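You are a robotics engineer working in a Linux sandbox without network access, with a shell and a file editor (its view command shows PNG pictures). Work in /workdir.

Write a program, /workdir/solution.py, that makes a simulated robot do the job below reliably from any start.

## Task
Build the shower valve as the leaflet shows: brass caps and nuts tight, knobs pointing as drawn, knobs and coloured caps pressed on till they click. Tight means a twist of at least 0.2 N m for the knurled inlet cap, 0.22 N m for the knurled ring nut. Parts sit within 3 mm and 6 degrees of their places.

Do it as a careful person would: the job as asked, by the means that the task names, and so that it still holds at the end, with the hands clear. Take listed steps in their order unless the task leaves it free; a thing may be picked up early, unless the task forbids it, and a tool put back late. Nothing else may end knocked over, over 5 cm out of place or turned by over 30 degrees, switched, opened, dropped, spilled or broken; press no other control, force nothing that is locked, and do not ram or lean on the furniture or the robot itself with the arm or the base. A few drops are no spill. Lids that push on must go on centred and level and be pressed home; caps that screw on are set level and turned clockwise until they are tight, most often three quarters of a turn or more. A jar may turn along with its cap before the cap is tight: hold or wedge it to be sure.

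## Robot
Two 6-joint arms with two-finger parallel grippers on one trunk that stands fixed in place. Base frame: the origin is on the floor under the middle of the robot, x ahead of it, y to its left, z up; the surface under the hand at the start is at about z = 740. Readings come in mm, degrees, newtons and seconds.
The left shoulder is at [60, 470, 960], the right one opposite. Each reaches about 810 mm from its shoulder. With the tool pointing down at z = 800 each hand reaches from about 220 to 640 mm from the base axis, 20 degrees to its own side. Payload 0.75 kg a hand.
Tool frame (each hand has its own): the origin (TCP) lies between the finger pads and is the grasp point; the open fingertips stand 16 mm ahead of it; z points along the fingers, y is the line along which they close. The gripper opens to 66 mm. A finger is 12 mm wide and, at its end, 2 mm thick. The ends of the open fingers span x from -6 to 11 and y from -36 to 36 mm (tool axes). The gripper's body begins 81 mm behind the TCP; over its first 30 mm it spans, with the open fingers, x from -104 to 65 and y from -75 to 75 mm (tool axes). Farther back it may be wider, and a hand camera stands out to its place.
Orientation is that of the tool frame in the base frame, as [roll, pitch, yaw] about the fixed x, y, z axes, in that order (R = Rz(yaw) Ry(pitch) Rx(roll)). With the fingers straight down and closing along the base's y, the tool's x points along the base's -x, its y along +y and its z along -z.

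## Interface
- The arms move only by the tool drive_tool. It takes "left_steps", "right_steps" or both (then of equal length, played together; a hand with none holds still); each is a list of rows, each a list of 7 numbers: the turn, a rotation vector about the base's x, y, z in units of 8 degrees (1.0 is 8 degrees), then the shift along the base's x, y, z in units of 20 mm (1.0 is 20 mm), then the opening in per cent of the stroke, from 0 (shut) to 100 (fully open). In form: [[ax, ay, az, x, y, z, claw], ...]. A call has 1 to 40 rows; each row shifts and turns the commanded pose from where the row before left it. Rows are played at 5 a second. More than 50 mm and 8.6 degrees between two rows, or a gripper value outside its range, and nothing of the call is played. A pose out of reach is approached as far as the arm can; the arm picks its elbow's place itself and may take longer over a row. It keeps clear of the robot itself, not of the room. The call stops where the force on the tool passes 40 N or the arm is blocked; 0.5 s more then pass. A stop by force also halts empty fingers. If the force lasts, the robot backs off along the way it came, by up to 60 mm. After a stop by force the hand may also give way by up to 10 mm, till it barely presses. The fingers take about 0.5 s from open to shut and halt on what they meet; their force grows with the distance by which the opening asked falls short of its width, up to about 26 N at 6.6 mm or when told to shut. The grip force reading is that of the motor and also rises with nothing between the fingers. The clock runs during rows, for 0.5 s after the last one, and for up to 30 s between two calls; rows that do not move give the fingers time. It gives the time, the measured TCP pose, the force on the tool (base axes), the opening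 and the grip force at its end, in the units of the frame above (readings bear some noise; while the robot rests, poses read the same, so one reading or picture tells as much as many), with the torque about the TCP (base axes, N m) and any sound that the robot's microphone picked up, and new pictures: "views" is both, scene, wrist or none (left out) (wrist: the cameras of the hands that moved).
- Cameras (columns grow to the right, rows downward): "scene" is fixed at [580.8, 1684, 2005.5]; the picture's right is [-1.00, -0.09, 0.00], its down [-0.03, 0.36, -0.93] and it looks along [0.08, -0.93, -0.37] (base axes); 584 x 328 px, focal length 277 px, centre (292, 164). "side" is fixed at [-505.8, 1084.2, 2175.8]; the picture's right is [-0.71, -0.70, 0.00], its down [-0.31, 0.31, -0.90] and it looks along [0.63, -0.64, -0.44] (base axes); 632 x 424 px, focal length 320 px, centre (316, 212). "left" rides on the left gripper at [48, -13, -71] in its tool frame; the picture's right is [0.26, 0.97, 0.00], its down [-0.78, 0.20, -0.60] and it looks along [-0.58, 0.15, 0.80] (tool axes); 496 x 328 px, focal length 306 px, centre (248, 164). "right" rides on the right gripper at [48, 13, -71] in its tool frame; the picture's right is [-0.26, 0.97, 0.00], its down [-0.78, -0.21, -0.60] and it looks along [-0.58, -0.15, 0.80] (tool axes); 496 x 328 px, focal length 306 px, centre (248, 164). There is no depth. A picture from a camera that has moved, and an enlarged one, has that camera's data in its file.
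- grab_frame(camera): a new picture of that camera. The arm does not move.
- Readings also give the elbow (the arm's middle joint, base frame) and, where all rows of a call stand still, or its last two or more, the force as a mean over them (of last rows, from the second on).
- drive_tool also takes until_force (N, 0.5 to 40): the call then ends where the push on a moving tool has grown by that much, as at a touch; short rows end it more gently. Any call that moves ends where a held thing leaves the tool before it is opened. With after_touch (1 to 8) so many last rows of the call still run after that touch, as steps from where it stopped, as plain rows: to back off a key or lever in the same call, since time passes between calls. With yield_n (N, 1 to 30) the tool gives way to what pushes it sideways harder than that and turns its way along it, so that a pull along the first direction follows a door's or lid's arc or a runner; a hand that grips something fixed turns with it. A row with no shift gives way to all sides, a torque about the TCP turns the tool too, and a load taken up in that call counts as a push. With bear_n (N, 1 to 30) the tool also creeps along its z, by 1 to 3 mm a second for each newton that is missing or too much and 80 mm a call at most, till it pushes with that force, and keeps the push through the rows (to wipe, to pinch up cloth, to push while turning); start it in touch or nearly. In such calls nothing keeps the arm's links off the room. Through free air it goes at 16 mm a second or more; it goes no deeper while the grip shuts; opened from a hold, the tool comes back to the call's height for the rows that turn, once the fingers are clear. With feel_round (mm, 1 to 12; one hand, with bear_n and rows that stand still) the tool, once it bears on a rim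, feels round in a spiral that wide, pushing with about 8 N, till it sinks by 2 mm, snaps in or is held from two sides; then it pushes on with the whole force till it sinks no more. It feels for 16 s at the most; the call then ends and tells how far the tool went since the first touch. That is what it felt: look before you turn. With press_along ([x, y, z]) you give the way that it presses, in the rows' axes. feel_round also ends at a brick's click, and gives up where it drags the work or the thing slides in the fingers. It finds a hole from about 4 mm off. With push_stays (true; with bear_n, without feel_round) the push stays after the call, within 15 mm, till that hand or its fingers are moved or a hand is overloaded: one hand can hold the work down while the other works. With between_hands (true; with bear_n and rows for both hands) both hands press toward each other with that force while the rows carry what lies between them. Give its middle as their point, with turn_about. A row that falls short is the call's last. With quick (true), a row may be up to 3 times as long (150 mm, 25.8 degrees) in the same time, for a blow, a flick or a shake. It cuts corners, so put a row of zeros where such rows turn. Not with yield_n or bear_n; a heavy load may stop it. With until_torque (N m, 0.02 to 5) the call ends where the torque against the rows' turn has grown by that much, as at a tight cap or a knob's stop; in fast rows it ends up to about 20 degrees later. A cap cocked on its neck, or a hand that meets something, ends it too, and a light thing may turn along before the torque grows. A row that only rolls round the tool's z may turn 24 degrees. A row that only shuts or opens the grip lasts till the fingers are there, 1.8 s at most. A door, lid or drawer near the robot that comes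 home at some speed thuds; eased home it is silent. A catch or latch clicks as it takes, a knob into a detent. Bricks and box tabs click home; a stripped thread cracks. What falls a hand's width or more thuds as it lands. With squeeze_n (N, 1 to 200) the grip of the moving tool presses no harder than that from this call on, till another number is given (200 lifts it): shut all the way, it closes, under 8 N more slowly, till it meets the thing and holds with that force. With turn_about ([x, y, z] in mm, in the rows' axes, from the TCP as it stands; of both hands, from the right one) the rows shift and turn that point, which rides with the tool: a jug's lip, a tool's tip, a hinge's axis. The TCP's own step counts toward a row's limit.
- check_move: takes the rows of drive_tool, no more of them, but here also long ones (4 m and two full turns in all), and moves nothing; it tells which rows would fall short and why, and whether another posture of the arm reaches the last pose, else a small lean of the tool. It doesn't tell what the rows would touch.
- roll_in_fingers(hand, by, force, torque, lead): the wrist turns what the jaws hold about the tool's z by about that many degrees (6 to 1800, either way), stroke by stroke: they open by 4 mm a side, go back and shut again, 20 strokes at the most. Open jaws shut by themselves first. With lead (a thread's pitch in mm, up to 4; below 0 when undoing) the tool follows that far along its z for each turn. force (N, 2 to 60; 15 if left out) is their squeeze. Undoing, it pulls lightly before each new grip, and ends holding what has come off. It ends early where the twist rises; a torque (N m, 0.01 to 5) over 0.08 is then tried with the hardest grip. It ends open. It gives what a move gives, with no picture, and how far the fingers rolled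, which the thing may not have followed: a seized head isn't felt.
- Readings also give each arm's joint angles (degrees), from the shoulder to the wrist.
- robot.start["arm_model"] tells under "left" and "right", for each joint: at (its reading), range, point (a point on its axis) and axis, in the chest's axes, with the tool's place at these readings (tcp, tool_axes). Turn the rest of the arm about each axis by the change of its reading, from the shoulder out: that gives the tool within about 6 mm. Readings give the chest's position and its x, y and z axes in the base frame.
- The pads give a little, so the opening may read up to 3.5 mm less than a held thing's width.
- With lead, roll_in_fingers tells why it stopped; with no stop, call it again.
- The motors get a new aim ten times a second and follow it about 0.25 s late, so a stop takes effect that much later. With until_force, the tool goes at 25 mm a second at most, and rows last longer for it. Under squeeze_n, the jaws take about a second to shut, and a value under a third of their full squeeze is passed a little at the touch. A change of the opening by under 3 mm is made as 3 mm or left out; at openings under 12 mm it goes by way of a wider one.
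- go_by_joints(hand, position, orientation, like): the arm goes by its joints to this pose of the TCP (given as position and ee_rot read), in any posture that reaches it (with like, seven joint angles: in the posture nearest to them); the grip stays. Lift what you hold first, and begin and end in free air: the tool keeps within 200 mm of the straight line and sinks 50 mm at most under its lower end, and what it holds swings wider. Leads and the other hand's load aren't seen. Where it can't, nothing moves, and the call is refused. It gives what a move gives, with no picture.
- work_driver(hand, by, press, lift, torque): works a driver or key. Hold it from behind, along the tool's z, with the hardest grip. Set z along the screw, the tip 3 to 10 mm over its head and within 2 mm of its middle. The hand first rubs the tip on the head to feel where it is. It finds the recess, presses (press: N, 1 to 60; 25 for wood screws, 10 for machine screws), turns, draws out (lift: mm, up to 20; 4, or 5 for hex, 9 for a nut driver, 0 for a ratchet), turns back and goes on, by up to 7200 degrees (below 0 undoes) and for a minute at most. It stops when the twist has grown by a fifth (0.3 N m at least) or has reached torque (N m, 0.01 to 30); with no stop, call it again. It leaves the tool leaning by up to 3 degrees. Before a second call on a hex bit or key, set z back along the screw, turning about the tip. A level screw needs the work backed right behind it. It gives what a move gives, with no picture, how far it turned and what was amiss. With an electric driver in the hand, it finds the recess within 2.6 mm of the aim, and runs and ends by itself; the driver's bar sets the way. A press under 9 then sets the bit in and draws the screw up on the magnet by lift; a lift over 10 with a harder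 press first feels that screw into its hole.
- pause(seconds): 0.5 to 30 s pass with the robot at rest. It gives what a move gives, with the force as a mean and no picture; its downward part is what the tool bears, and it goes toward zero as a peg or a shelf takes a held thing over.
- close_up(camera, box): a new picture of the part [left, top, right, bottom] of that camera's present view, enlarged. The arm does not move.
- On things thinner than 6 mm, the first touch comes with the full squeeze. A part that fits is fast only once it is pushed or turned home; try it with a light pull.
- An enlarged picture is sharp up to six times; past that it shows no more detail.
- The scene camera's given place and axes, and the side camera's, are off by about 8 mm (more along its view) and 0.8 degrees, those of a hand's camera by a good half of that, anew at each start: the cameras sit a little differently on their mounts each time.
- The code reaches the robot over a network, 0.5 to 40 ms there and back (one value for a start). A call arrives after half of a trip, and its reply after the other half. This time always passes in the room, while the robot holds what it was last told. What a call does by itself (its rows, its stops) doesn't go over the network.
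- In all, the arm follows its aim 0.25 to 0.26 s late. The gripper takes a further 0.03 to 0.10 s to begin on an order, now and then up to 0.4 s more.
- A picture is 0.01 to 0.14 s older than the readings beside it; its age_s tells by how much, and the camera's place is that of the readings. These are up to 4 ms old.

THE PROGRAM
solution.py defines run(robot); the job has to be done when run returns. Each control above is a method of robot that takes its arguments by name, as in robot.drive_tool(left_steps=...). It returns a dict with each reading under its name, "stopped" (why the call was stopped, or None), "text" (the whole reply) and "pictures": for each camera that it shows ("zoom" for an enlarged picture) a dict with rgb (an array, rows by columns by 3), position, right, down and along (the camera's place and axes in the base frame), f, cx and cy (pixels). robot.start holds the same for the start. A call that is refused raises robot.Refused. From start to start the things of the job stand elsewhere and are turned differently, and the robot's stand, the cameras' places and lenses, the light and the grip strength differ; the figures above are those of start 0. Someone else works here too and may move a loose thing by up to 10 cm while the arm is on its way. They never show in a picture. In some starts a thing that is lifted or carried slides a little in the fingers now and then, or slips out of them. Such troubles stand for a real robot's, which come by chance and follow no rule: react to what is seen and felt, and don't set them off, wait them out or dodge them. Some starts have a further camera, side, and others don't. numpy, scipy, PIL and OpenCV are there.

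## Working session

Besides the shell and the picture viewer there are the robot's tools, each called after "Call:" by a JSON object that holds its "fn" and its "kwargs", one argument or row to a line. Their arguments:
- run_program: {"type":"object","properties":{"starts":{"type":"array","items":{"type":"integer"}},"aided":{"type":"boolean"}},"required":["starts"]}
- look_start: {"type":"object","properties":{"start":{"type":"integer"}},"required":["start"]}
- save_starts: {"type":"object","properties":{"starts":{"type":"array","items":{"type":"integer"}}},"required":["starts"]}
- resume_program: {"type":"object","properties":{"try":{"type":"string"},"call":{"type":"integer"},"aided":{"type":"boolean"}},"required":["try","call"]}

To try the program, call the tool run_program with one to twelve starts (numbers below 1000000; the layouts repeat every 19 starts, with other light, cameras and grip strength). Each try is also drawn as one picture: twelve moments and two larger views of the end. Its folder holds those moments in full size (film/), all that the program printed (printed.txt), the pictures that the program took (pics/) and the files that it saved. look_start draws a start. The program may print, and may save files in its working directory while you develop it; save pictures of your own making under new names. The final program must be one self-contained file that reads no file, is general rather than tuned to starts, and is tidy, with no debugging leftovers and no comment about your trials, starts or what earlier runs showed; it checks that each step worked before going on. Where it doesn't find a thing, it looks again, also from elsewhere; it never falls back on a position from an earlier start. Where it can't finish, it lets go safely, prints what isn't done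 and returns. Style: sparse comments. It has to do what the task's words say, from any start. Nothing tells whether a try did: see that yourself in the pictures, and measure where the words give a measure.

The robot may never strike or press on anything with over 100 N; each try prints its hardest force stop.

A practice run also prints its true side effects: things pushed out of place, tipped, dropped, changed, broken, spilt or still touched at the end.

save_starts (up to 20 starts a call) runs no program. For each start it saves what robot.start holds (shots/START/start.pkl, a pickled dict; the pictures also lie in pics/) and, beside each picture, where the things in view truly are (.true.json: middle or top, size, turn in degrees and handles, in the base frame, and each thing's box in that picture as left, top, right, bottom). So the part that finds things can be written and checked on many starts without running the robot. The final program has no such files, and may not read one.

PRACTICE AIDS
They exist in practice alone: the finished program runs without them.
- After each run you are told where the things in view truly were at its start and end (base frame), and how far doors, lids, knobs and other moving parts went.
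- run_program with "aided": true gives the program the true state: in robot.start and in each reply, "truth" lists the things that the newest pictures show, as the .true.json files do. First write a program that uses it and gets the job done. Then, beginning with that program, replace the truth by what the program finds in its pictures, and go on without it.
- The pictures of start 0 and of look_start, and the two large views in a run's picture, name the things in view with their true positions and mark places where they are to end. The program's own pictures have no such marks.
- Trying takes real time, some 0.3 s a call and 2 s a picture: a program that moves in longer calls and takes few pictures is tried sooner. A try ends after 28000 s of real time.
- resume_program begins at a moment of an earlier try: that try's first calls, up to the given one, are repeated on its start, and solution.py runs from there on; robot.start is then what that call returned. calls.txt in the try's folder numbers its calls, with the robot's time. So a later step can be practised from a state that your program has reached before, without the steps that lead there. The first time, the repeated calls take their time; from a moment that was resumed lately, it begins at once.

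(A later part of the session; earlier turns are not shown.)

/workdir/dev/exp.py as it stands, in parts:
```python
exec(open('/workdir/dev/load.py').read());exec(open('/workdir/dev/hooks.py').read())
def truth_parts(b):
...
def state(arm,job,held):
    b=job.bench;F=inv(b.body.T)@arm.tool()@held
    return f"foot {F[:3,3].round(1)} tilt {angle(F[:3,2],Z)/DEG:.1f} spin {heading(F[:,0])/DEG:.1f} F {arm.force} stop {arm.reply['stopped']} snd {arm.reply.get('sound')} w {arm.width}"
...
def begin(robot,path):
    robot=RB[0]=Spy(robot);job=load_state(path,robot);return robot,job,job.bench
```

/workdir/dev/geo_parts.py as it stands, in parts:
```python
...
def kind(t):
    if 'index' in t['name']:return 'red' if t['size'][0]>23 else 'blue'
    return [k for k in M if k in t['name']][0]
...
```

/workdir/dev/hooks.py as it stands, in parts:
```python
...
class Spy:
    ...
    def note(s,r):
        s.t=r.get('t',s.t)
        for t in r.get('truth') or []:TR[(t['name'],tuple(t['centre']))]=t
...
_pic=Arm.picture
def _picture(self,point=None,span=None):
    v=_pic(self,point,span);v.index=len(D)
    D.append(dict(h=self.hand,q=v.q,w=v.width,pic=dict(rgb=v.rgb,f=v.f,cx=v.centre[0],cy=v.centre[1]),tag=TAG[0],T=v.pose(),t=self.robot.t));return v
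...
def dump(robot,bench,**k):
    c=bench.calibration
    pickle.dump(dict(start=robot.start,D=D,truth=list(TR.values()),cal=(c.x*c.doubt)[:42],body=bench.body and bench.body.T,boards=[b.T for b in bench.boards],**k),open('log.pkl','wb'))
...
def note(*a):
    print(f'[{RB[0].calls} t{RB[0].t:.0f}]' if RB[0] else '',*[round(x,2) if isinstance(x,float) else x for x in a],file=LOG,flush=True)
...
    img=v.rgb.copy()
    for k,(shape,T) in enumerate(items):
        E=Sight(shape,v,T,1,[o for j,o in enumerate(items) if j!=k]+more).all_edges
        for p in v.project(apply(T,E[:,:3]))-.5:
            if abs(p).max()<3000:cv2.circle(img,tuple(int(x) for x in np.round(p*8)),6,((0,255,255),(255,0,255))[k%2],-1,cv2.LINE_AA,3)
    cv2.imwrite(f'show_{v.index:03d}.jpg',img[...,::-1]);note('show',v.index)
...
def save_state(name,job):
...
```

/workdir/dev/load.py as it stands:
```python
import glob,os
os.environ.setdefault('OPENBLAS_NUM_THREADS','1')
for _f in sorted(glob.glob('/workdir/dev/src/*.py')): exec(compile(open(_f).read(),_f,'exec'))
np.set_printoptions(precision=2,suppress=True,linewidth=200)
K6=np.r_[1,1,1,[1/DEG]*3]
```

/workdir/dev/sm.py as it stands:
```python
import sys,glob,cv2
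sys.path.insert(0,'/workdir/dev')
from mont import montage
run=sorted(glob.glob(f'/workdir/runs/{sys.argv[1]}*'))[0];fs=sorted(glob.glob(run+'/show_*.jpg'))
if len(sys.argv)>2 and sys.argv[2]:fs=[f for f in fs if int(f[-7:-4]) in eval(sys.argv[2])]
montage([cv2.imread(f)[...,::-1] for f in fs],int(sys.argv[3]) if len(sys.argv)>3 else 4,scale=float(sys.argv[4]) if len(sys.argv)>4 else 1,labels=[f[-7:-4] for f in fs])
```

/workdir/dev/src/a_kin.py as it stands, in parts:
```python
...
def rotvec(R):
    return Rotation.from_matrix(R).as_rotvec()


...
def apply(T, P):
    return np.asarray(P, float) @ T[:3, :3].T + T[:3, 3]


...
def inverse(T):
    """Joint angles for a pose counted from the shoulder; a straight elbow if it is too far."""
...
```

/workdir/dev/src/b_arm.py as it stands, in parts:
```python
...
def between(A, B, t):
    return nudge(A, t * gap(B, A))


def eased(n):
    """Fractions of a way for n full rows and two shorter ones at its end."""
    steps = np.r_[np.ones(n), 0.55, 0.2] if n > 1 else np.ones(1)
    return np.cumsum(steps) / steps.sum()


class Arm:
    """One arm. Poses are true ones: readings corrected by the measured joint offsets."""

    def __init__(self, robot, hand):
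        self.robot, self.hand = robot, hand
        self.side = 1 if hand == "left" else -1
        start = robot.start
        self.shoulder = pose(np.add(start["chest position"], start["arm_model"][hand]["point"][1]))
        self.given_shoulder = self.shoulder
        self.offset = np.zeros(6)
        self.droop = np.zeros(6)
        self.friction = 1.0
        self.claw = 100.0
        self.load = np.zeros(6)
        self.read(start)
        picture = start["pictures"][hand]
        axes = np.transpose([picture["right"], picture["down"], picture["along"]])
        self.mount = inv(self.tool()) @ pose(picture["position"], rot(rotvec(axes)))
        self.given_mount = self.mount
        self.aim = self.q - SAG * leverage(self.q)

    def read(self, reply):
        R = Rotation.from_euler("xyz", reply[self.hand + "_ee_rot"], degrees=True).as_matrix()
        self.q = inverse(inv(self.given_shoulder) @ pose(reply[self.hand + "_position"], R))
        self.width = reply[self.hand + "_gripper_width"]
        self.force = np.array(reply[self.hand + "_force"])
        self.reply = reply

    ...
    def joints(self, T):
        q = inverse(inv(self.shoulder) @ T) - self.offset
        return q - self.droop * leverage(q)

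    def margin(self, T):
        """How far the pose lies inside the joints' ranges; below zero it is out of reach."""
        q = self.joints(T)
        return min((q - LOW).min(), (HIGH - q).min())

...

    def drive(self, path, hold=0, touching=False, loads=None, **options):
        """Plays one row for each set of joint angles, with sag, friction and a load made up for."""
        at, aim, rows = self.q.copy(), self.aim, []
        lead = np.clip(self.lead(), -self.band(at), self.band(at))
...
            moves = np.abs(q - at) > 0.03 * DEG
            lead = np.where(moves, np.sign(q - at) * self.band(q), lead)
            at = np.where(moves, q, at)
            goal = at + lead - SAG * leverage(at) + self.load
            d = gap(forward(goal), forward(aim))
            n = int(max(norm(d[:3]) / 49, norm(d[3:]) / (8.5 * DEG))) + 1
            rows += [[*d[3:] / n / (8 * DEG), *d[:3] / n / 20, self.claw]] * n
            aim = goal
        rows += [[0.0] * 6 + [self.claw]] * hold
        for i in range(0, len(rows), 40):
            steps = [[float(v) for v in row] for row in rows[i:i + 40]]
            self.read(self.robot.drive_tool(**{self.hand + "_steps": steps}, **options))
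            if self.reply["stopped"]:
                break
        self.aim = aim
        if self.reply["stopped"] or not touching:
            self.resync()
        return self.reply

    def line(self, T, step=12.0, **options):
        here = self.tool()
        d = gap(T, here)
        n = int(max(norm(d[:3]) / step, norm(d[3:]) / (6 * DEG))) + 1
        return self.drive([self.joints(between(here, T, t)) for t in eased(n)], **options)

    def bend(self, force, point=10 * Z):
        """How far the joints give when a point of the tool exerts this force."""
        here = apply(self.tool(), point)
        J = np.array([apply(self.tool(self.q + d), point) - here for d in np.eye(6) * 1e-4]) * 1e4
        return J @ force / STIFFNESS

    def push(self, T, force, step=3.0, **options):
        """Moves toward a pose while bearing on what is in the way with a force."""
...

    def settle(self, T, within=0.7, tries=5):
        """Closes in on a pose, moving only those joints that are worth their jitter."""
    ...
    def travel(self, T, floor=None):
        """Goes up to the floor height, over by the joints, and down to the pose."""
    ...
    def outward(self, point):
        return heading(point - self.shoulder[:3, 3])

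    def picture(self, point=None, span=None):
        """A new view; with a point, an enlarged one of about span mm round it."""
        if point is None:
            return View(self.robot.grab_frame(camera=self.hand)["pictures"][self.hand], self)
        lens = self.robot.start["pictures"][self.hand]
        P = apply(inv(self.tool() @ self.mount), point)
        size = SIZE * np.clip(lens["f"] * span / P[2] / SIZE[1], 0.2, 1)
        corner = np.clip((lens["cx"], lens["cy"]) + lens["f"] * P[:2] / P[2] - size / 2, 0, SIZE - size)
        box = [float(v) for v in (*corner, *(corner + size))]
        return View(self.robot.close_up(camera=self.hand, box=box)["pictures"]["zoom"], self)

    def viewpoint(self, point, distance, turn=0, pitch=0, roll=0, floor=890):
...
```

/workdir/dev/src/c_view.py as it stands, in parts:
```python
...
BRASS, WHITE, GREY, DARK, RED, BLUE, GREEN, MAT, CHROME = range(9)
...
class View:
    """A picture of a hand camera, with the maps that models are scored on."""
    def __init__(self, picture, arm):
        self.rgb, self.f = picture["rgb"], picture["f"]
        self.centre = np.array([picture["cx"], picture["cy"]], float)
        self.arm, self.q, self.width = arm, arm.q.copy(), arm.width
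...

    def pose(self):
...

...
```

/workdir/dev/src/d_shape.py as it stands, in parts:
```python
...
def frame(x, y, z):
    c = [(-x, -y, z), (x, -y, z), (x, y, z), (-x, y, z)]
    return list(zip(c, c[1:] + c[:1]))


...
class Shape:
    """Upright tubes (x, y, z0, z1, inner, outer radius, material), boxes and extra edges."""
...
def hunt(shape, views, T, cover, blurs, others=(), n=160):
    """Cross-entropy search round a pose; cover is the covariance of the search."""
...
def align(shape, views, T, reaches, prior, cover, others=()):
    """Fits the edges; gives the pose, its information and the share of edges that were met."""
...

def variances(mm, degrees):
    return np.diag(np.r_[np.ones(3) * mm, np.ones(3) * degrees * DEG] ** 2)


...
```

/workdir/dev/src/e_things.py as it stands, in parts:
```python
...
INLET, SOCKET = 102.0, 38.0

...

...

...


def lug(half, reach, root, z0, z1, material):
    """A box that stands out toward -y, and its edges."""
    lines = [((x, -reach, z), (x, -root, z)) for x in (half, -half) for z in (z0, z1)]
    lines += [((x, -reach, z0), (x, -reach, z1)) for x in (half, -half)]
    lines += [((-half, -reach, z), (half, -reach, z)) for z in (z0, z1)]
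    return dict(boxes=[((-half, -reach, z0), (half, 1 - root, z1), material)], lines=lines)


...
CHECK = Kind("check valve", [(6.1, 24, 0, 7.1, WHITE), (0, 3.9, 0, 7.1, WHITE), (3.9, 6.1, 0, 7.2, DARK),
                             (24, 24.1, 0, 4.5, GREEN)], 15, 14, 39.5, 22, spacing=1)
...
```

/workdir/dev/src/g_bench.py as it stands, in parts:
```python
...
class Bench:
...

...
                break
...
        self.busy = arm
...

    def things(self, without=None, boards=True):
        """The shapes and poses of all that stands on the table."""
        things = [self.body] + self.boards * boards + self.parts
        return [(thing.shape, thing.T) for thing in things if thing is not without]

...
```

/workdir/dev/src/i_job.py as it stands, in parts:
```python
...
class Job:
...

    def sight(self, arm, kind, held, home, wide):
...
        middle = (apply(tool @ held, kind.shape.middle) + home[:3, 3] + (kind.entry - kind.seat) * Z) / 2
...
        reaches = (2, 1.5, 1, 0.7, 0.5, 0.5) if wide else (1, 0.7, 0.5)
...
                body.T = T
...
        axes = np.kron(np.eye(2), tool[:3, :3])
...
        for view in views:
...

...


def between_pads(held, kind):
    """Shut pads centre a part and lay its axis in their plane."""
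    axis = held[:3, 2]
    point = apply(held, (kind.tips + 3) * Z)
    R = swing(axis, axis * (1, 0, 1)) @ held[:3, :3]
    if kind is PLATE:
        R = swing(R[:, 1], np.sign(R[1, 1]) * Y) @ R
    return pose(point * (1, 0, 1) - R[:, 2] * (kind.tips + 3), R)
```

```bash
cd /workdir/dev; python3 - <<'E'
p='src/e_things.py'
s=open(p).read()
s=s.replace("MAT_SHAPE = Shape(boxes=[((-135, -125, 0), (135, 125, 8), MAT)], lines=frame(135, 125, 8), spacing=6)",
"MAT_SHAPE = Shape(boxes=[((-135, -125, 0), (135, 125, 8), MAT)], lines=frame(135, 125, 7.6), spacing=6)")
s=s.replace('''def lug(''','''def hand_shape(width):
    """Boxes round the fingers and the housing, in the tool frame."""
    boxes = [((-104, -75, -140), (65, 75, -81), DARK)]
    for z1, z0 in zip((17, 10, 3, -5, -15, -30, -50), (10, 3, -5, -15, -30, -50, -81)):
        t = (16 - z0) / 40
        for side in (1, -1):
            y0, y1 = sorted(side * (width / 2 + np.array([1, 3 + 17.1 * t])))
            boxes.append(((-2 - 14.8 * t, y0, z0), (9 + 8.2 * t, y1, z1), DARK))
    return Shape(boxes=boxes, lines=frame(65, 75, -81), spacing=40)


def lug(''')
open(p,'w').write(s)
p='src/c_view.py'
s=open(p).read()
s=s.replace('''        self.cache = {}

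    def pose(self):
        return self.arm.tool(self.q) @ self.arm.mount''','''        self.cache, self.fix = {}, np.eye(4)

    def pose(self):
        return self.fix @ self.arm.tool(self.q) @ self.arm.mount''')
open(p,'w').write(s)
p='src/g_bench.py'
s=open(p).read()
s=s.replace('''    def things(self''','''    def watch(self, arm):
        """Has the idle arm's camera look at the body from the side while this arm works on it."""
        other, centre = self.arms[arm is self.arms[0]], apply(self.body.T, 60 * Z)
        for turn in (0, 15, -15, 30, -30, 45, -45):
            a = other.outward(centre) + other.side * turn * DEG
            way = np.array([np.cos(a), np.sin(a), 0])
            R = rot(a * Z) @ rot(-25 * DEG * Y) @ DOWN
            T = pose(centre - (300 + INLET * abs(way @ self.body.T[:3, 0])) * way + 150 * Z - R @ other.mount[:3, 3], R)
            if other.margin(T) > 3 * DEG:
                break
        if norm(gap(T, other.tool())[:3]) > 40:
            other.claw = 100.0
            other.travel(T, 900)
        self.busy = arm
        return other

    def things(self''')
open(p,'w').write(s)
p='src/i_job.py'
s=open(p).read()
a=s.index('    def sight(');b=s.index('def between_pads')
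s=s[:a]+'''    def sight(self, arm, kind, held, home, wide):
        """Measures the held part against the body, from above and from the side."""
        bench, body, tool = self.bench, self.bench.body, arm.tool()
        middle = (apply(tool @ held, kind.shape.middle) + home[:3, 3] + (kind.entry - kind.seat) * Z) / 2
        views = [a.picture(middle, 2 * kind.shape.radius + 45) for a in (arm, bench.watch(arm))]
        hand = (hand_shape(arm.width), tool)
        reaches = (2, 1.5, 1, 0.7, 0.5, 0.5) if wide else (1, 0.7, 0.5)
        local = inv(body.T) @ home
        for view, cover in zip(views, (variances((1.5, 1.5, 0.4), (0.15, 0.15, 0.5)), variances(1.5, 0.2))):
            T, _, met = align(body.shape, [view], body.T, reaches if view is views[0] else (3, 2, 1.5, 1, 0.7, 0.5), body.T, cover, [(kind.shape, tool @ held), hand])
            note("body", gap(T, body.T) * K6, round(met, 2))
            if view is views[0]:
                body.T = T
            view.fix = body.T @ inv(T)
        axes = np.kron(np.eye(2), tool[:3, :3])
        cover = axes @ variances((1.5, 0.5, 2), (0.7, 3, 1.5 if kind.keyed else 0.01)) @ axes.T
        T, _, met = align(kind.shape, views, tool @ held, (2.5, 2) + reaches, tool @ held, cover, [hand])
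        note("held", gap(inv(tool) @ T, held) * K6, round(met, 2))
        for view in views:
            show(view, [(body.shape, body.T), (kind.shape, T)], [hand])
        return inv(tool) @ T, body.T @ local

    def wiggle(self, arm, T, down, side):
        """Bears down with a sideways force that goes round, so that a part slides off a chamfer."""
        turns = np.arange(12) * np.pi / 3
        forces = [side * np.array([np.cos(a), np.sin(a), 0]) - down * Z for a in turns] + [-down * Z]
        arm.drive([arm.joints(T)] * len(forces), touching=True, loads=[arm.bend(force) for force in forces])


'''+s[b:]
open(p,'w').write(s)
p='src/b_arm.py'
s=open(p).read()
s=s.replace("touching=False, load=np.zeros(6), **options):","touching=False, loads=None, **options):")
s=s.replace("        for q, share in zip(path, np.linspace(0, 1, len(path) + 1)[1:]):\n","        for q, self.load in zip(path, loads or [np.zeros(6)] * len(path)):\n")
s=s.replace(" + self.load + share * (load - self.load)"," + self.load")
s=s.replace("        self.aim, self.load = aim, load if len(path) else self.load\n","        self.aim = aim\n")
s=s.replace('''        return self.line(T, step, touching=True, load=self.bend(force), **options)''','''        here, load = self.tool(), self.bend(force)
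        shares = eased(int(norm(gap(T, here)[:3]) / step) + 1)
        return self.drive([self.joints(between(here, T, t)) for t in shares], touching=True,
                          loads=[self.load + t * (load - self.load) for t in shares], **options)''')
open(p,'w').write(s)
p='hooks.py'
s=open(p).read()
s=s.replace("def show(v,items):","def show(v,items,more=[]):").replace("if j!=k]).all_edges","if j!=k]+more).all_edges")
open(p,'w').write(s)
E
cat > ../solution.py <<'E'
exec(open('/workdir/dev/exp.py').read())
def run(robot):
    robot,job,b=begin(robot,'/workdir/runs/014_start9/state_hover.pkl');L,R=b.arms;held,goal=job.tmp;k=CHECK
    at=lambda x,y,z:pose(b.body.T[:3,:3]@(x,y,z-k.seat))@goal@inv(held)
    S=lambda:state(L,job,held).split(' stop')[0].replace(' spin',' s')
    try:
        L.line(at(0,0,47));b.watch(L)
        for a in(L,R):TAG[0]='reg';a.picture();a.picture(at(0,0,47)[:3,3],90);a.picture(at(3,7,47)[:3,3],63)
        TAG[0]=''
        held,goal=job.sight(L,k,held,goal,True);held,goal=job.sight(L,k,held,goal,False);note(S())
        for i in range(16):
            r=0 if i<8 else 1.6;x,y=r*np.cos(i*2.4),r*np.sin(i*2.4)
            L.line(at(x,y,44),5);L.settle(at(x,y,43),.7,2);s0=S()
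            L.push(at(x,y,35),0*Z,4);s1=S()
            if (inv(b.body.T)@L.tool()@held)[2,3]>37:
                job.wiggle(L,at(x,y,35),2,3);note(i,s0[:26],'|',s1,'| W',S())
            else:note(i,s0[:26],'|',s1)
            if i%4==3:L.line(at(0,0,46),5);held,goal=job.sight(L,k,held,goal,False)
        L.line(at(0,0,44),5);job.tmp=held,goal;save_state('hover',job)
    finally: dump(robot,b)
E
```

```text
(no output)
```

Call:
{"fn": "resume_program", "kwargs": {
  "try": "014_start9",
  "call": 86
}}

```text
start 9: the program ran to its end; ended at 228 s after 98 calls; force stops 0; side effects: sv check0 is still touched; picture: runs/018_start9/film.png
truly, at the start (base frame, mm): shower valve body middle [397.0, 93.0, 770.0], turned -57.0 degrees; check valve insert middle [355.0, 399.0, 760.0], turned 147.0 degrees; chrome sleeve middle [393.0, -156.0, 770.0], turned -160.0 degrees; check valve insert middle [492.0, 402.0, 760.0], turned 56.0 degrees; chrome sleeve middle [390.0, -252.0, 770.0], turned -65.0 degrees; thermostat cartridge middle [408.0, 552.0, 780.0], turned 63.0 degrees; flow cartridge middle [402.0, 422.0, 780.0], turned 28.0 degrees; stop ring middle [473.0, 540.0, 753.0], turned -69.0 degrees; cover plate middle [470.0, -185.0, 760.0], turned -90.0 degrees; knurled inlet cap middle [471.0, 455.0, 760.0], turned 150.0 degrees; knurled inlet cap middle [359.0, 327.0, 760.0], turned -135.0 degrees; knurled ring nut middle [295.0, 539.0, 756.0], turned -141.0 degrees; knurled ring nut middle [289.0, 472.0, 756.0], turned -92.0 degrees; temperature knob middle [300.0, -105.0, 764.0], turned -90.0 degrees; lever knob middle [268.0, -184.0, 764.0], turned -45.0 degrees; index cap middle [368.0, -84.0, 755.0], turned -138.0 degrees
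truly, at the end (base frame, mm): shower valve body middle [394.0, 94.0, 770.0], turned -56.0 degrees; check valve insert middle [336.0, 177.0, 803.0], turned 103.0 degrees; chrome sleeve middle [393.0, -156.0, 770.0], turned -160.0 degrees; check valve insert middle [492.0, 402.0, 760.0], turned 56.0 degrees; chrome sleeve middle [390.0, -252.0, 770.0], turned -65.0 degrees; thermostat cartridge middle [408.0, 552.0, 780.0], turned 63.0 degrees; flow cartridge middle [402.0, 422.0, 780.0], turned 28.0 degrees; stop ring middle [473.0, 540.0, 753.0], turned -69.0 degrees; cover plate middle [470.0, -185.0, 760.0], turned -90.0 degrees; knurled inlet cap middle [471.0, 455.0, 760.0], turned 150.0 degrees; knurled inlet cap middle [359.0, 327.0, 760.0], turned -135.0 degrees; knurled ring nut middle [295.0, 539.0, 756.0], turned -141.0 degrees; knurled ring nut middle [289.0, 472.0, 756.0], turned -92.0 degrees; temperature knob middle [300.0, -105.0, 764.0], turned -90.0 degrees; lever knob middle [268.0, -184.0, 764.0], turned -45.0 degrees; index cap middle [368.0, -84.0, 755.0], turned -138.0 degrees
```

```bash
cd $(ls -d /workdir/runs/*_start9 | tail -1); pwd; grep -v show log.txt | sed 's/  */ /g;s/foot //g' | cut -c1-220; cd /workdir/dev; python3 sm.py $(basename $OLDPWD) "(6,7,16,17)" 2 1.3; python3 - <<E
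import pickle,numpy as np,cv2
D=[d for d in pickle.load(open('$OLDPWD/log.pkl','rb'))['D'] if d['tag']=='reg']
for i in(0,3):
  A=D[i]['pic']
  for j in(1,2):
    B=D[i+j]['pic'];k=B['f']/A['f'];H,W=B['rgb'].shape[:2];v,u=np.indices((H,W),dtype=np.float32)
    w=cv2.remap(A['rgb'][...,1].astype(np.float32),((u+.5-B['cx'])/k+A['cx']-.5).astype('f'),((v+.5-B['cy'])/k+A['cy']-.5).astype('f'),cv2.INTER_CUBIC)
    z=cv2.GaussianBlur(B['rgb'][...,1].astype(np.float32),(0,0),k*.7)
    c,M=cv2.findTransformECC(w,z,np.eye(2,3,dtype='f'),cv2.MOTION_AFFINE,(3,100,1e-6),None,1)
    print(round(k,2),(H,W),round(c,3),((M@(W/2,H/2,1)-(W/2,H/2))/k).round(2),np.diag(M).round(4))
E
```

```text
/workdir/runs/018_start9
[96 t113] body [-0.25 0.77 -0.3 -0.05 -0.08 0.07] 0.26
[96 t113] body [ 0.59 -0.42 0.48 -0. -0.05 -0.04] 0.16
[96 t113] held [-0.74 0.72 -0.31 -0.02 -1.57 0. ] 0.27
[98 t113] body [ 0.19 0.28 -0.24 -0.04 -0.04 0.17] 0.27
[98 t113] body [ 0.26 -0.08 0.53 -0.06 0.01 0.04] 0.12
[98 t113] held [-0.43 0.19 -0.07 0.18 -0.97 0. ] 0.21
[98 t113] [-101.5 1.5 48.2] tilt 2.2 s 29.6 F [-0.4 -0.3 -0.6]
[102 t120] 0 [-102.2 -0.6 43.6 | [-100.7 0.5 41.3] tilt 0.2 s 30.0 F [-1.7 4.6 17. ] | W [-100.6 -1.2 36.1] tilt 0.5 s 30.2 F [-1.5 1.9 10.5]
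[107 t128] 1 [-100. 2. 48.9 | [-98.8 1.5 42.5] tilt 0.9 s 29.9 F [-2.8 1.8 19.2] | W [-100.6 -1.8 37.4] tilt 0.4 s 29.8 F [-2.5 1.9 8.2]
[112 t135] 2 [-102.4 0. 42.5 | [-100.5 -0.9 39.4] tilt 0.3 s 30.3 F [-3.3 1.6 15.9] | W [-100.9 -1.2 35.2] tilt 0.3 s 30.4 F [-3.3 1.3 6.6]
[117 t142] 3 [-103. 0.8 41.9 | [-100.4 -0.4 37.4] tilt 0.3 s 30.0 F [-2.2 3. 10.1] | W [-100.2 -3. 36.6] tilt 0.3 s 30.2 F [-1.7 -1.6 1.2]
[120 t144] body [ 0.41 0.17 -0.01 -0.01 -0.01 0.23] 0.16
[120 t144] body [ 0.24 -0.34 -0.32 0.09 0.04 -0. ] 0.09
[120 t144] held [0.16 0.11 0.76 0.05 1.81 0. ] 0.24
[124 t150] 4 [-102.6 0.1 42.7 | [-103. 0.3 39.9] tilt 0.1 s 30.3 F [-3.1 3.5 20.3] | W [-99.5 -2.1 34.1] tilt 0.5 s 30.4 F [ 1.2 -3.3 6.2]
[128 t156] 5 [-102. 0.6 43.5 | [-103.3 0.3 39.5] tilt 0.2 s 30.3 F [-4.7 2.1 16.2] | W [-100.9 -0.7 34.4] tilt 0.4 s 30.2 F [-2.7 0.5 5.6]
[133 t164] 6 [-101.3 1.3 42.5 | [-102.3 -0.4 37.1] tilt 0.0 s 29.8 F [-0.1 0.9 5.4] | W [-103.1 -1. 33.5] tilt 0.3 s 30.5 F [ 1.4 -2.4 6.5]
[138 t171] 7 [-98.9 0.2 44.7] t | [-100.5 0. 38.1] tilt 0.5 s 29.7 F [-7.7 5.4 10.7] | W [-102.4 -1.1 33.4] tilt 0.4 s 29.8 F [-0.7 0. 7.7]
[141 t173] body [-0.08 0.01 -0. -0.03 0.02 0.16] 0.18
[141 t173] body [-0.2 0.16 -0.26 0.01 -0. -0.01] 0.09
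[141 t173] held [ 0.04 -0.09 -0.18 -0.18 1.74 -0. ] 0.32
[146 t180] 8 [-102.9 0.9 41.6 | [-102.5 0.4 37. ] tilt 0.3 s 30.0 F [-1.9 0.1 10.6] | W [-102.4 -0.9 34.6] tilt 0.3 s 30.0 F [-1.8 2.3 4.8]
[151 t187] 9 [-102.8 2. 42.9 | [-103.8 1.8 39.2] tilt 0.5 s 30.3 F [-2.5 0.6 9.1] | W [-102.9 -1.7 33.5] tilt 0.1 s 29.9 F [-2.6 1.8 4.8]
[156 t195] 10 [-100.6 -2.7 42.9 | [-100.1 -2.1 38.4] tilt 0.4 s 29.9 F [-6. 5.5 10.1] | W [-102.7 -2.1 33.7] tilt 0.3 s 30.0 F [-3.1 1.3 7. ]
[159 t201] 11 [-101.7 1. 43.1 | [-102.1 3.3 38.9] tilt 0.4 s 30.2 F [-5.4 6.4 11.3] | W [-101.6 -1.7 34.7] tilt 0.3 s 29.7 F [-1.3 1. 3.6]
[162 t203] body [0.17 0.18 0.03 0.03 0.02 0.09] 0.13
[162 t203] body [ 0.67 -0.08 -0.14 -0.05 0.05 -0.01] 0.09
[162 t203] held [-0.05 0.12 0.19 0.02 0.6 -0. ] 0.3
[166 t206] 12 [-103.3 -1.2 41.7 | [-102.5 -1.4 35.6] tilt 0.3 s 29.8 F [ 1.1 -1.1 6.9]
[171 t214] 13 [-99.8 -0. 43.6] t | [-98.4 -0.2 37.6] tilt 0.5 s 30.2 F [-3.5 5.4 10. ] | W [-101.2 -2.1 32.9] tilt 0.3 s 29.9 F [-1.4 -0.2 6.7]
[176 t221] 14 [-105.1 1.2 44. | [-104.1 1.5 37.3] tilt 0.4 s 30.1 F [-1.4 2.4 8. ] | W [-101.9 -2.7 33.5] tilt 0.2 s 29.9 F [-0.5 -2.4 1.6]
[180 t226] 15 [-101.8 -1.9 41.4 | [-101.1 -1.4 35.2] tilt 0.4 s 29.8 F [-0.4 0.2 0.4]
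[183 t227] body [ 0.16 0.25 -0.01 -0. 0. 0.14] 0.15
[183 t227] body [ 0.5 0.01 0.1 -0.05 0.03 -0. ] 0.11
[183 t227] held [-0.19 0.1 -0.01 0.09 1.12 0. ] 0.26
[184 t228] STATE hover call 184
1.1 (328, 496) 0.995 [0.02 0.01] [0.9999 0.9997]
1.64 (328, 496) 0.992 [-0.02  0.01] [1.     1.0011]
4.58 (328, 496) 0.973 [-0.08 -0.23] [0.997  0.9962]
5.0 (328, 496) 0.971 [-0.08 -0.23] [0.9972 0.9959]
```

View /tmp/m.png

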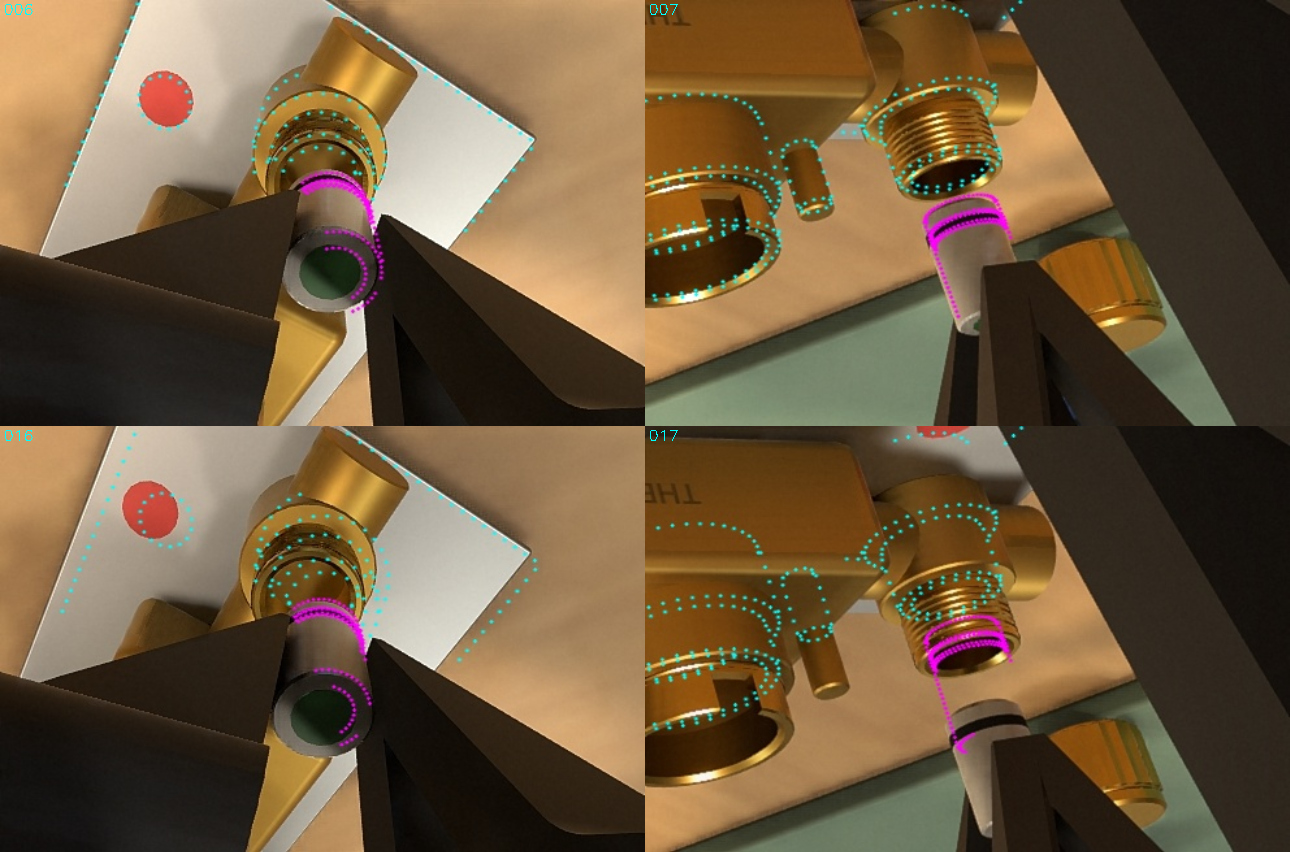

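```bash
cd /workdir/dev
python3 - <<'E'
import pickle,json,glob
for f in sorted(glob.glob('/workdir/runs/018_start9/pics/*.json'))[-14:]:
    j=json.load(open(f));print(f.split('/')[-1],{k:v for k,v in j.items() if k in('position','age_s','along')} or j)
E
python3 - <<'E'
p='src/b_arm.py'
s=open(p).read()
s=s.replace('''        if point is None:
            return View(self.robot.grab_frame(camera=self.hand)["pictures"][self.hand], self)
''','''        if point is None:
            return self.view(self.robot.grab_frame(camera=self.hand), self.hand)
''')
s=s.replace('''        return View(self.robot.close_up(camera=self.hand, box=box)["pictures"]["zoom"], self)
''','''        return self.view(self.robot.close_up(camera=self.hand, box=box), "zoom")

    def view(self, reply, name):
        picture = reply["pictures"][name]
        self.q = inverse(inv(self.given_shoulder) @ camera_pose(picture) @ inv(self.given_mount))
        return View(picture, self)
''')
s=s.replace('''        picture = start["pictures"][hand]
        axes = np.transpose([picture["right"], picture["down"], picture["along"]])
        self.mount = inv(self.tool()) @ pose(picture["position"], rot(rotvec(axes)))
''','''        self.mount = inv(self.tool()) @ camera_pose(start["pictures"][hand])
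''')
s=s.replace('''class Arm:''','''def camera_pose(picture):
    return pose(picture["position"], rot(rotvec(np.transpose([picture["right"], picture["down"], picture["along"]]))))


class Arm:''')
open(p,'w').write(s)
p='src/d_shape.py'
s=open(p).read()
s=s.replace('''def variances(''','''def locate(shape, views, T, cover, others=(), reach=2.5):
    """Searches round a pose and then fits the edges; gives the pose and the share of edges met."""
    rough, _ = hunt(shape, views, T, cover, np.geomspace(reach, 0.4, 9), others, 150)
    fits = [align(shape, views, U, (1, 0.8, 0.6, 0.5, 0.4), T, cover, others) for U in (rough, T)]
    return max(fits, key=lambda fit: fit[2])[::2]


def variances(''')
open(p,'w').write(s)
p='src/i_job.py'
s=open(p).read()
s=s.replace("T, _, met = align(body.shape, [view], body.T, reaches if view is views[0] else (3, 2, 1.5, 1, 0.7, 0.5), body.T, cover, [(kind.shape, tool @ held), hand])","T, met = locate(body.shape, [view], body.T, cover, [(kind.shape, tool @ held), hand])")
s=s.replace("T, _, met = align(kind.shape, views, tool @ held, (2.5, 2) + reaches, tool @ held, cover, [hand])","T, met = locate(kind.shape, views, tool @ held, cover, [hand])")
s=s.replace("        hand = (hand_shape(arm.width), tool)\n","        tool = arm.tool()\n        hand = (hand_shape(arm.width), tool)\n")
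open(p,'w').write(s)
p='hooks.py'
s=open(p).read()
s=s.replace("    v=_pic(self,point,span);","    q=self.q;v=_pic(self,point,span);dq=norm(gap(self.tool(),self.tool(q))[:3]);dq>.4 and note('drift',self.hand,dq,'left_position' in self.robot.last);")
open(p,'w').write(s)
E
cat > ../solution.py <<'E'
exec(open('/workdir/dev/exp.py').read())
def run(robot):
    robot,job,b=begin(robot,'/workdir/runs/014_start9/state_hover.pkl');L,R=b.arms;held,goal=job.tmp;k=CHECK
    at=lambda x,y,z:pose(b.body.T[:3,:3]@(x,y,z-k.seat))@goal@inv(held)
    S=lambda:state(L,job,held).split(' stop')[0].split(' tilt')[0]+f' F{L.force[2]:.0f}'
    try:
        L.line(at(0,0,47));b.watch(L)
        for i in range(18):
            if i%3==0:L.line(at(0,0,46),5);held,goal=job.sight(L,k,held,goal,False)
            r=1.3;x,y=r*np.cos(i*2.4),r*np.sin(i*2.4)
            L.line(at(x,y,44),5);L.settle(at(x,y,43),.9,2);s0=S()
            L.push(at(x,y,35),0*Z,4);s1=S();s2=''
            if (inv(b.body.T)@L.tool()@held)[2,3]>36:
                if i%3==2:L.drive([L.joints(at(x+2.5*np.cos(a),y+2.5*np.sin(a),35)) for a in np.arange(12)*np.pi/3]+[L.joints(at(x,y,35))],touching=True)
                else:job.wiggle(L,at(x,y,35),1,(.8,1.5)[i%3])
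                s2=S()
            note(i,('f.8','f1.5','p2.5')[i%3],s0,'|',s1,'|',s2)
            L.line(at(0,0,47),5,touching=True)
        held,goal=job.sight(L,k,held,goal,False);job.tmp=held,goal;save_state('hover',job)
    finally: dump(robot,b)
E
```

```text
112_zoom.json {'position': [220.7, -204.7, 948.1], 'along': [0.5271, 0.7027, -0.4779], 'age_s': 0.02}
113_zoom.json {'position': [220.7, -204.6, 948.1], 'along': [0.5271, 0.7027, -0.4779], 'age_s': 0.03}
114_zoom.json {'position': [298.2, 200.4, 891.0], 'along': [0.5141, -0.2607, -0.8171], 'age_s': 0.038}
115_zoom.json {'position': [220.7, -204.6, 948.1], 'along': [0.5271, 0.7027, -0.4779], 'age_s': 0.04}
116_zoom.json {'position': [298.2, 200.4, 891.1], 'along': [0.5142, -0.2608, -0.817], 'age_s': 0.031}
117_zoom.json {'position': [220.5, -204.6, 948.0], 'along': [0.5269, 0.7027, -0.478], 'age_s': 0.043}
143_zoom.json {'position': [298.0, 196.6, 888.1], 'along': [0.4978, -0.2299, -0.8362], 'age_s': 0.022}
144_zoom.json {'position': [219.4, -205.1, 945.0], 'along': [0.524, 0.7002, -0.4848], 'age_s': 0.043}
167_zoom.json {'position': [295.8, 199.3, 887.6], 'along': [0.5139, -0.245, -0.8221], 'age_s': 0.025}
168_zoom.json {'position': [219.0, -205.0, 944.0], 'along': [0.5225, 0.6992, -0.4879], 'age_s': 0.027}
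191_zoom.json {'position': [293.8, 200.9, 886.3], 'along': [0.5295, -0.2601, -0.8074], 'age_s': 0.019}
192_zoom.json {'position': [218.9, -205.0, 943.5], 'along': [0.5221, 0.6985, -0.4893], 'age_s': 0.021}
214_zoom.json {'position': [292.9, 201.3, 887.6], 'along': [0.5397, -0.2699, -0.7974], 'age_s': 0.046}
215_zoom.json {'position': [219.0, -204.8, 943.4], 'along': [0.522, 0.6982, -0.4901], 'age_s': 0.014}
```

Call:
{"fn": "resume_program", "kwargs": {
  "try": "014_start9",
  "call": 86
}}

```text
start 9: the program ran to its end; ended at 256 s after 117 calls; force stops 0; side effects: sv check0 is still touched; picture: runs/019_start9/film.png
truly, at the start (base frame, mm): shower valve body middle [397.0, 93.0, 770.0], turned -57.0 degrees; check valve insert middle [355.0, 399.0, 760.0], turned 147.0 degrees; chrome sleeve middle [393.0, -156.0, 770.0], turned -160.0 degrees; check valve insert middle [492.0, 402.0, 760.0], turned 56.0 degrees; chrome sleeve middle [390.0, -252.0, 770.0], turned -65.0 degrees; thermostat cartridge middle [408.0, 552.0, 780.0], turned 63.0 degrees; flow cartridge middle [402.0, 422.0, 780.0], turned 28.0 degrees; stop ring middle [473.0, 540.0, 753.0], turned -69.0 degrees; cover plate middle [470.0, -185.0, 760.0], turned -90.0 degrees; knurled inlet cap middle [471.0, 455.0, 760.0], turned 150.0 degrees; knurled inlet cap middle [359.0, 327.0, 760.0], turned -135.0 degrees; knurled ring nut middle [295.0, 539.0, 756.0], turned -141.0 degrees; knurled ring nut middle [289.0, 472.0, 756.0], turned -92.0 degrees; temperature knob middle [300.0, -105.0, 764.0], turned -90.0 degrees; lever knob middle [268.0, -184.0, 764.0], turned -45.0 degrees; index cap middle [368.0, -84.0, 755.0], turned -138.0 degrees
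truly, at the end (base frame, mm): shower valve body middle [397.0, 93.0, 770.0], turned -57.0 degrees; check valve insert middle [338.0, 176.0, 800.0], turned 108.0 degrees; chrome sleeve middle [393.0, -156.0, 770.0], turned -160.0 degrees; check valve insert middle [492.0, 402.0, 760.0], turned 56.0 degrees; chrome sleeve middle [390.0, -252.0, 770.0], turned -65.0 degrees; thermostat cartridge middle [408.0, 552.0, 780.0], turned 63.0 degrees; flow cartridge middle [402.0, 422.0, 780.0], turned 28.0 degrees; stop ring middle [473.0, 540.0, 753.0], turned -69.0 degrees; cover plate middle [470.0, -185.0, 760.0], turned -90.0 degrees; knurled inlet cap middle [471.0, 455.0, 760.0], turned 150.0 degrees; knurled inlet cap middle [359.0, 327.0, 760.0], turned -135.0 degrees; knurled ring nut middle [295.0, 539.0, 756.0], turned -141.0 degrees; knurled ring nut middle [289.0, 472.0, 756.0], turned -92.0 degrees; temperature knob middle [300.0, -105.0, 764.0], turned -90.0 degrees; lever knob middle [268.0, -184.0, 764.0], turned -45.0 degrees; index cap middle [368.0, -84.0, 755.0], turned -138.0 degrees
```

```bash
cat > /workdir/dev/lg <<'E'
#!/bin/bash
# lg [run glob] [grep -v pattern]
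d=$(ls -d /workdir/runs/${1:-*}* | tail -1); grep -Ev "show|${2:-zzzz}" $d/log.txt | sed 's/  */ /g;s/foot //g;s/\[ /[/g;s/ \]/]/g;s/^\[\([0-9]*\) t[0-9]*\]/\1/' | cut -c1-${3:-220}
E
chmod +x /workdir/dev/lg; cd /workdir/dev; ./lg; python3 sm.py 019 "(0,1,12,13)" 2 1.2
```

```text
91 drift right 1.17 False
91 body [0.28 0.45 -0.1 -0.04 0.02 0.15] 0.5
91 body [-0.37 0.22 1.9 0.09 -0.03 -0.02] 0.27
91 held [-0.73 0.43 1.94 0.04 0.49 0.] 0.38
96 0 f.8 [-102.9 -0.8 40.7] F0 | [-101.9 -0.4 36.1] F8 | [-101.3 0.1 34.6] F13
100 1 f1.5 [-103.2 1. 42.6] F0 | [-102.9 0.5 36.7] F8 | [-102.4 -0.6 35.8] F7
105 2 p2.5 [-101.3 -1.7 42.4] F-2 | [-100.3 -1.3 39.7] F12 | [-102.5 -0.4 38.] F-4
109 drift right 3.16 False
109 body [0.28 0.13 0.02 -0.01 0.04 0.02] 0.52
109 body [-0.61 0.29 1.87 0.12 0.02 -0.01] 0.28
109 held [-1.35 -0.14 0.09 0.1 -3.61 -0.] 0.4
113 3 f.8 [-101.1 1.1 42.7] F-0 | [-99. 1.3 40.] F18 | [-98.2 2.3 39.7] F15
119 4 f1.5 [-105.2 -0.5 42.4] F-2 | [-102.3 -0.5 37.7] F6 | [-101.9 -0.2 35.4] F7
124 5 p2.5 [-100.5 -1.1 43.4] F-3 | [-100.7 -0.4 37.8] F10 | [-101.1 -0.4 37.3] F2
128 drift right 1.39 False
128 body [-0.26 -0.21 0.03 -0.04 0.03 -0.05] 0.53
128 body [-0.72 0.47 1.96 0.13 0.03 -0.] 0.27
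128 held [0.3 0.09 -0.7 -0.03 0.46 0.] 0.39
133 6 f.8 [-103. 1.5 41.4] F1 | [-101.8 1.4 38.6] F11 | [-101.6 0.3 34.9] F9
139 7 f1.5 [-106.5 -1.7 40.5] F-2 | [-102. -0.3 39.1] F12 | [-100.3 -0.4 37.9] F6
143 8 p2.5 [-100.8 -0.3 43.] F1 | [-98.7 1.3 35.9] F1 | 
147 drift right 0.64 False
147 body [-0.13 -0.04 -0.1 -0.02 -0.01 0.04] 0.52
147 body [-0.39 0.87 1.52 0.21 0.09 -0.01] 0.27
147 held [4.29 0.07 -1.09 0.4 11.53 0.01] 0.35
151 9 f.8 [-103.3 0.5 42.6] F2 | [-102. 0.5 37.] F6 | [-102. 1.1 35.9] F8
157 10 f1.5 [-100.1 -1.7 43.1] F1 | [-100.9 -0.9 39.4] F13 | [-102.2 -0.2 36.6] F8
163 11 p2.5 [-102.9 1.3 42.9] F-2 | [-102.9 0.2 36.3] F8 | [-101.9 0.4 35.1] F-6
167 drift right 0.4 False
167 body [0.11 0.05 0.18 0.06 0.03 0.04] 0.5
167 body [-0.41 0.41 1.77 0.12 0.07 -0.03] 0.27
167 held [-0.65 -0.01 0.17 0.3 -1.91 -0.] 0.37
171 12 f.8 [-102.5 -0.7 42.3] F-2 | [-97.7 -0.7 40.] F13 | [-97.9 -0.4 39.9] F9
177 13 f1.5 [-101.5 0.3 42.7] F1 | [-99.9 0.2 38.3] F16 | [-100.4 0.2 35.5] F8
182 14 p2.5 [-102.8 0.4 42.9] F1 | [-101.1 1.1 37.5] F18 | [-101.1 0.9 37.3] F0
186 body [0.26 0.02 0.03 0.01 0.01 0.05] 0.46
186 body [-0.6 0.38 1.9 0.1 -0.01 -0.03] 0.27
186 held [0.33 -0.01 -0.74 0.37 0.37 0.] 0.37
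189 15 f.8 [-102.6 -2.1 43.1] F1 | [-101.4 -0.2 38.1] F13 | [-102.1 -0.1 36.1] F7
195 16 f1.5 [-100.3 0.6 41.7] F-1 | [-96.9 1. 39.9] F19 | [-96.2 0.9 39.8] F12
200 17 p2.5 [-103.8 0.5 42.9] F1 | [-102.2 0.3 37.2] F5 | [-102.2 0.7 36.4] F-3
203 body [-0.29 -0.25 0.07 0.01 0.02 -0.11] 0.46
203 body [-0.45 0.7 1.61 0.07 0.09 -0.02] 0.27
203 held [0.17 -0.08 -0.26 0.17 0.35 0.] 0.37
203 STATE hover call 203
```

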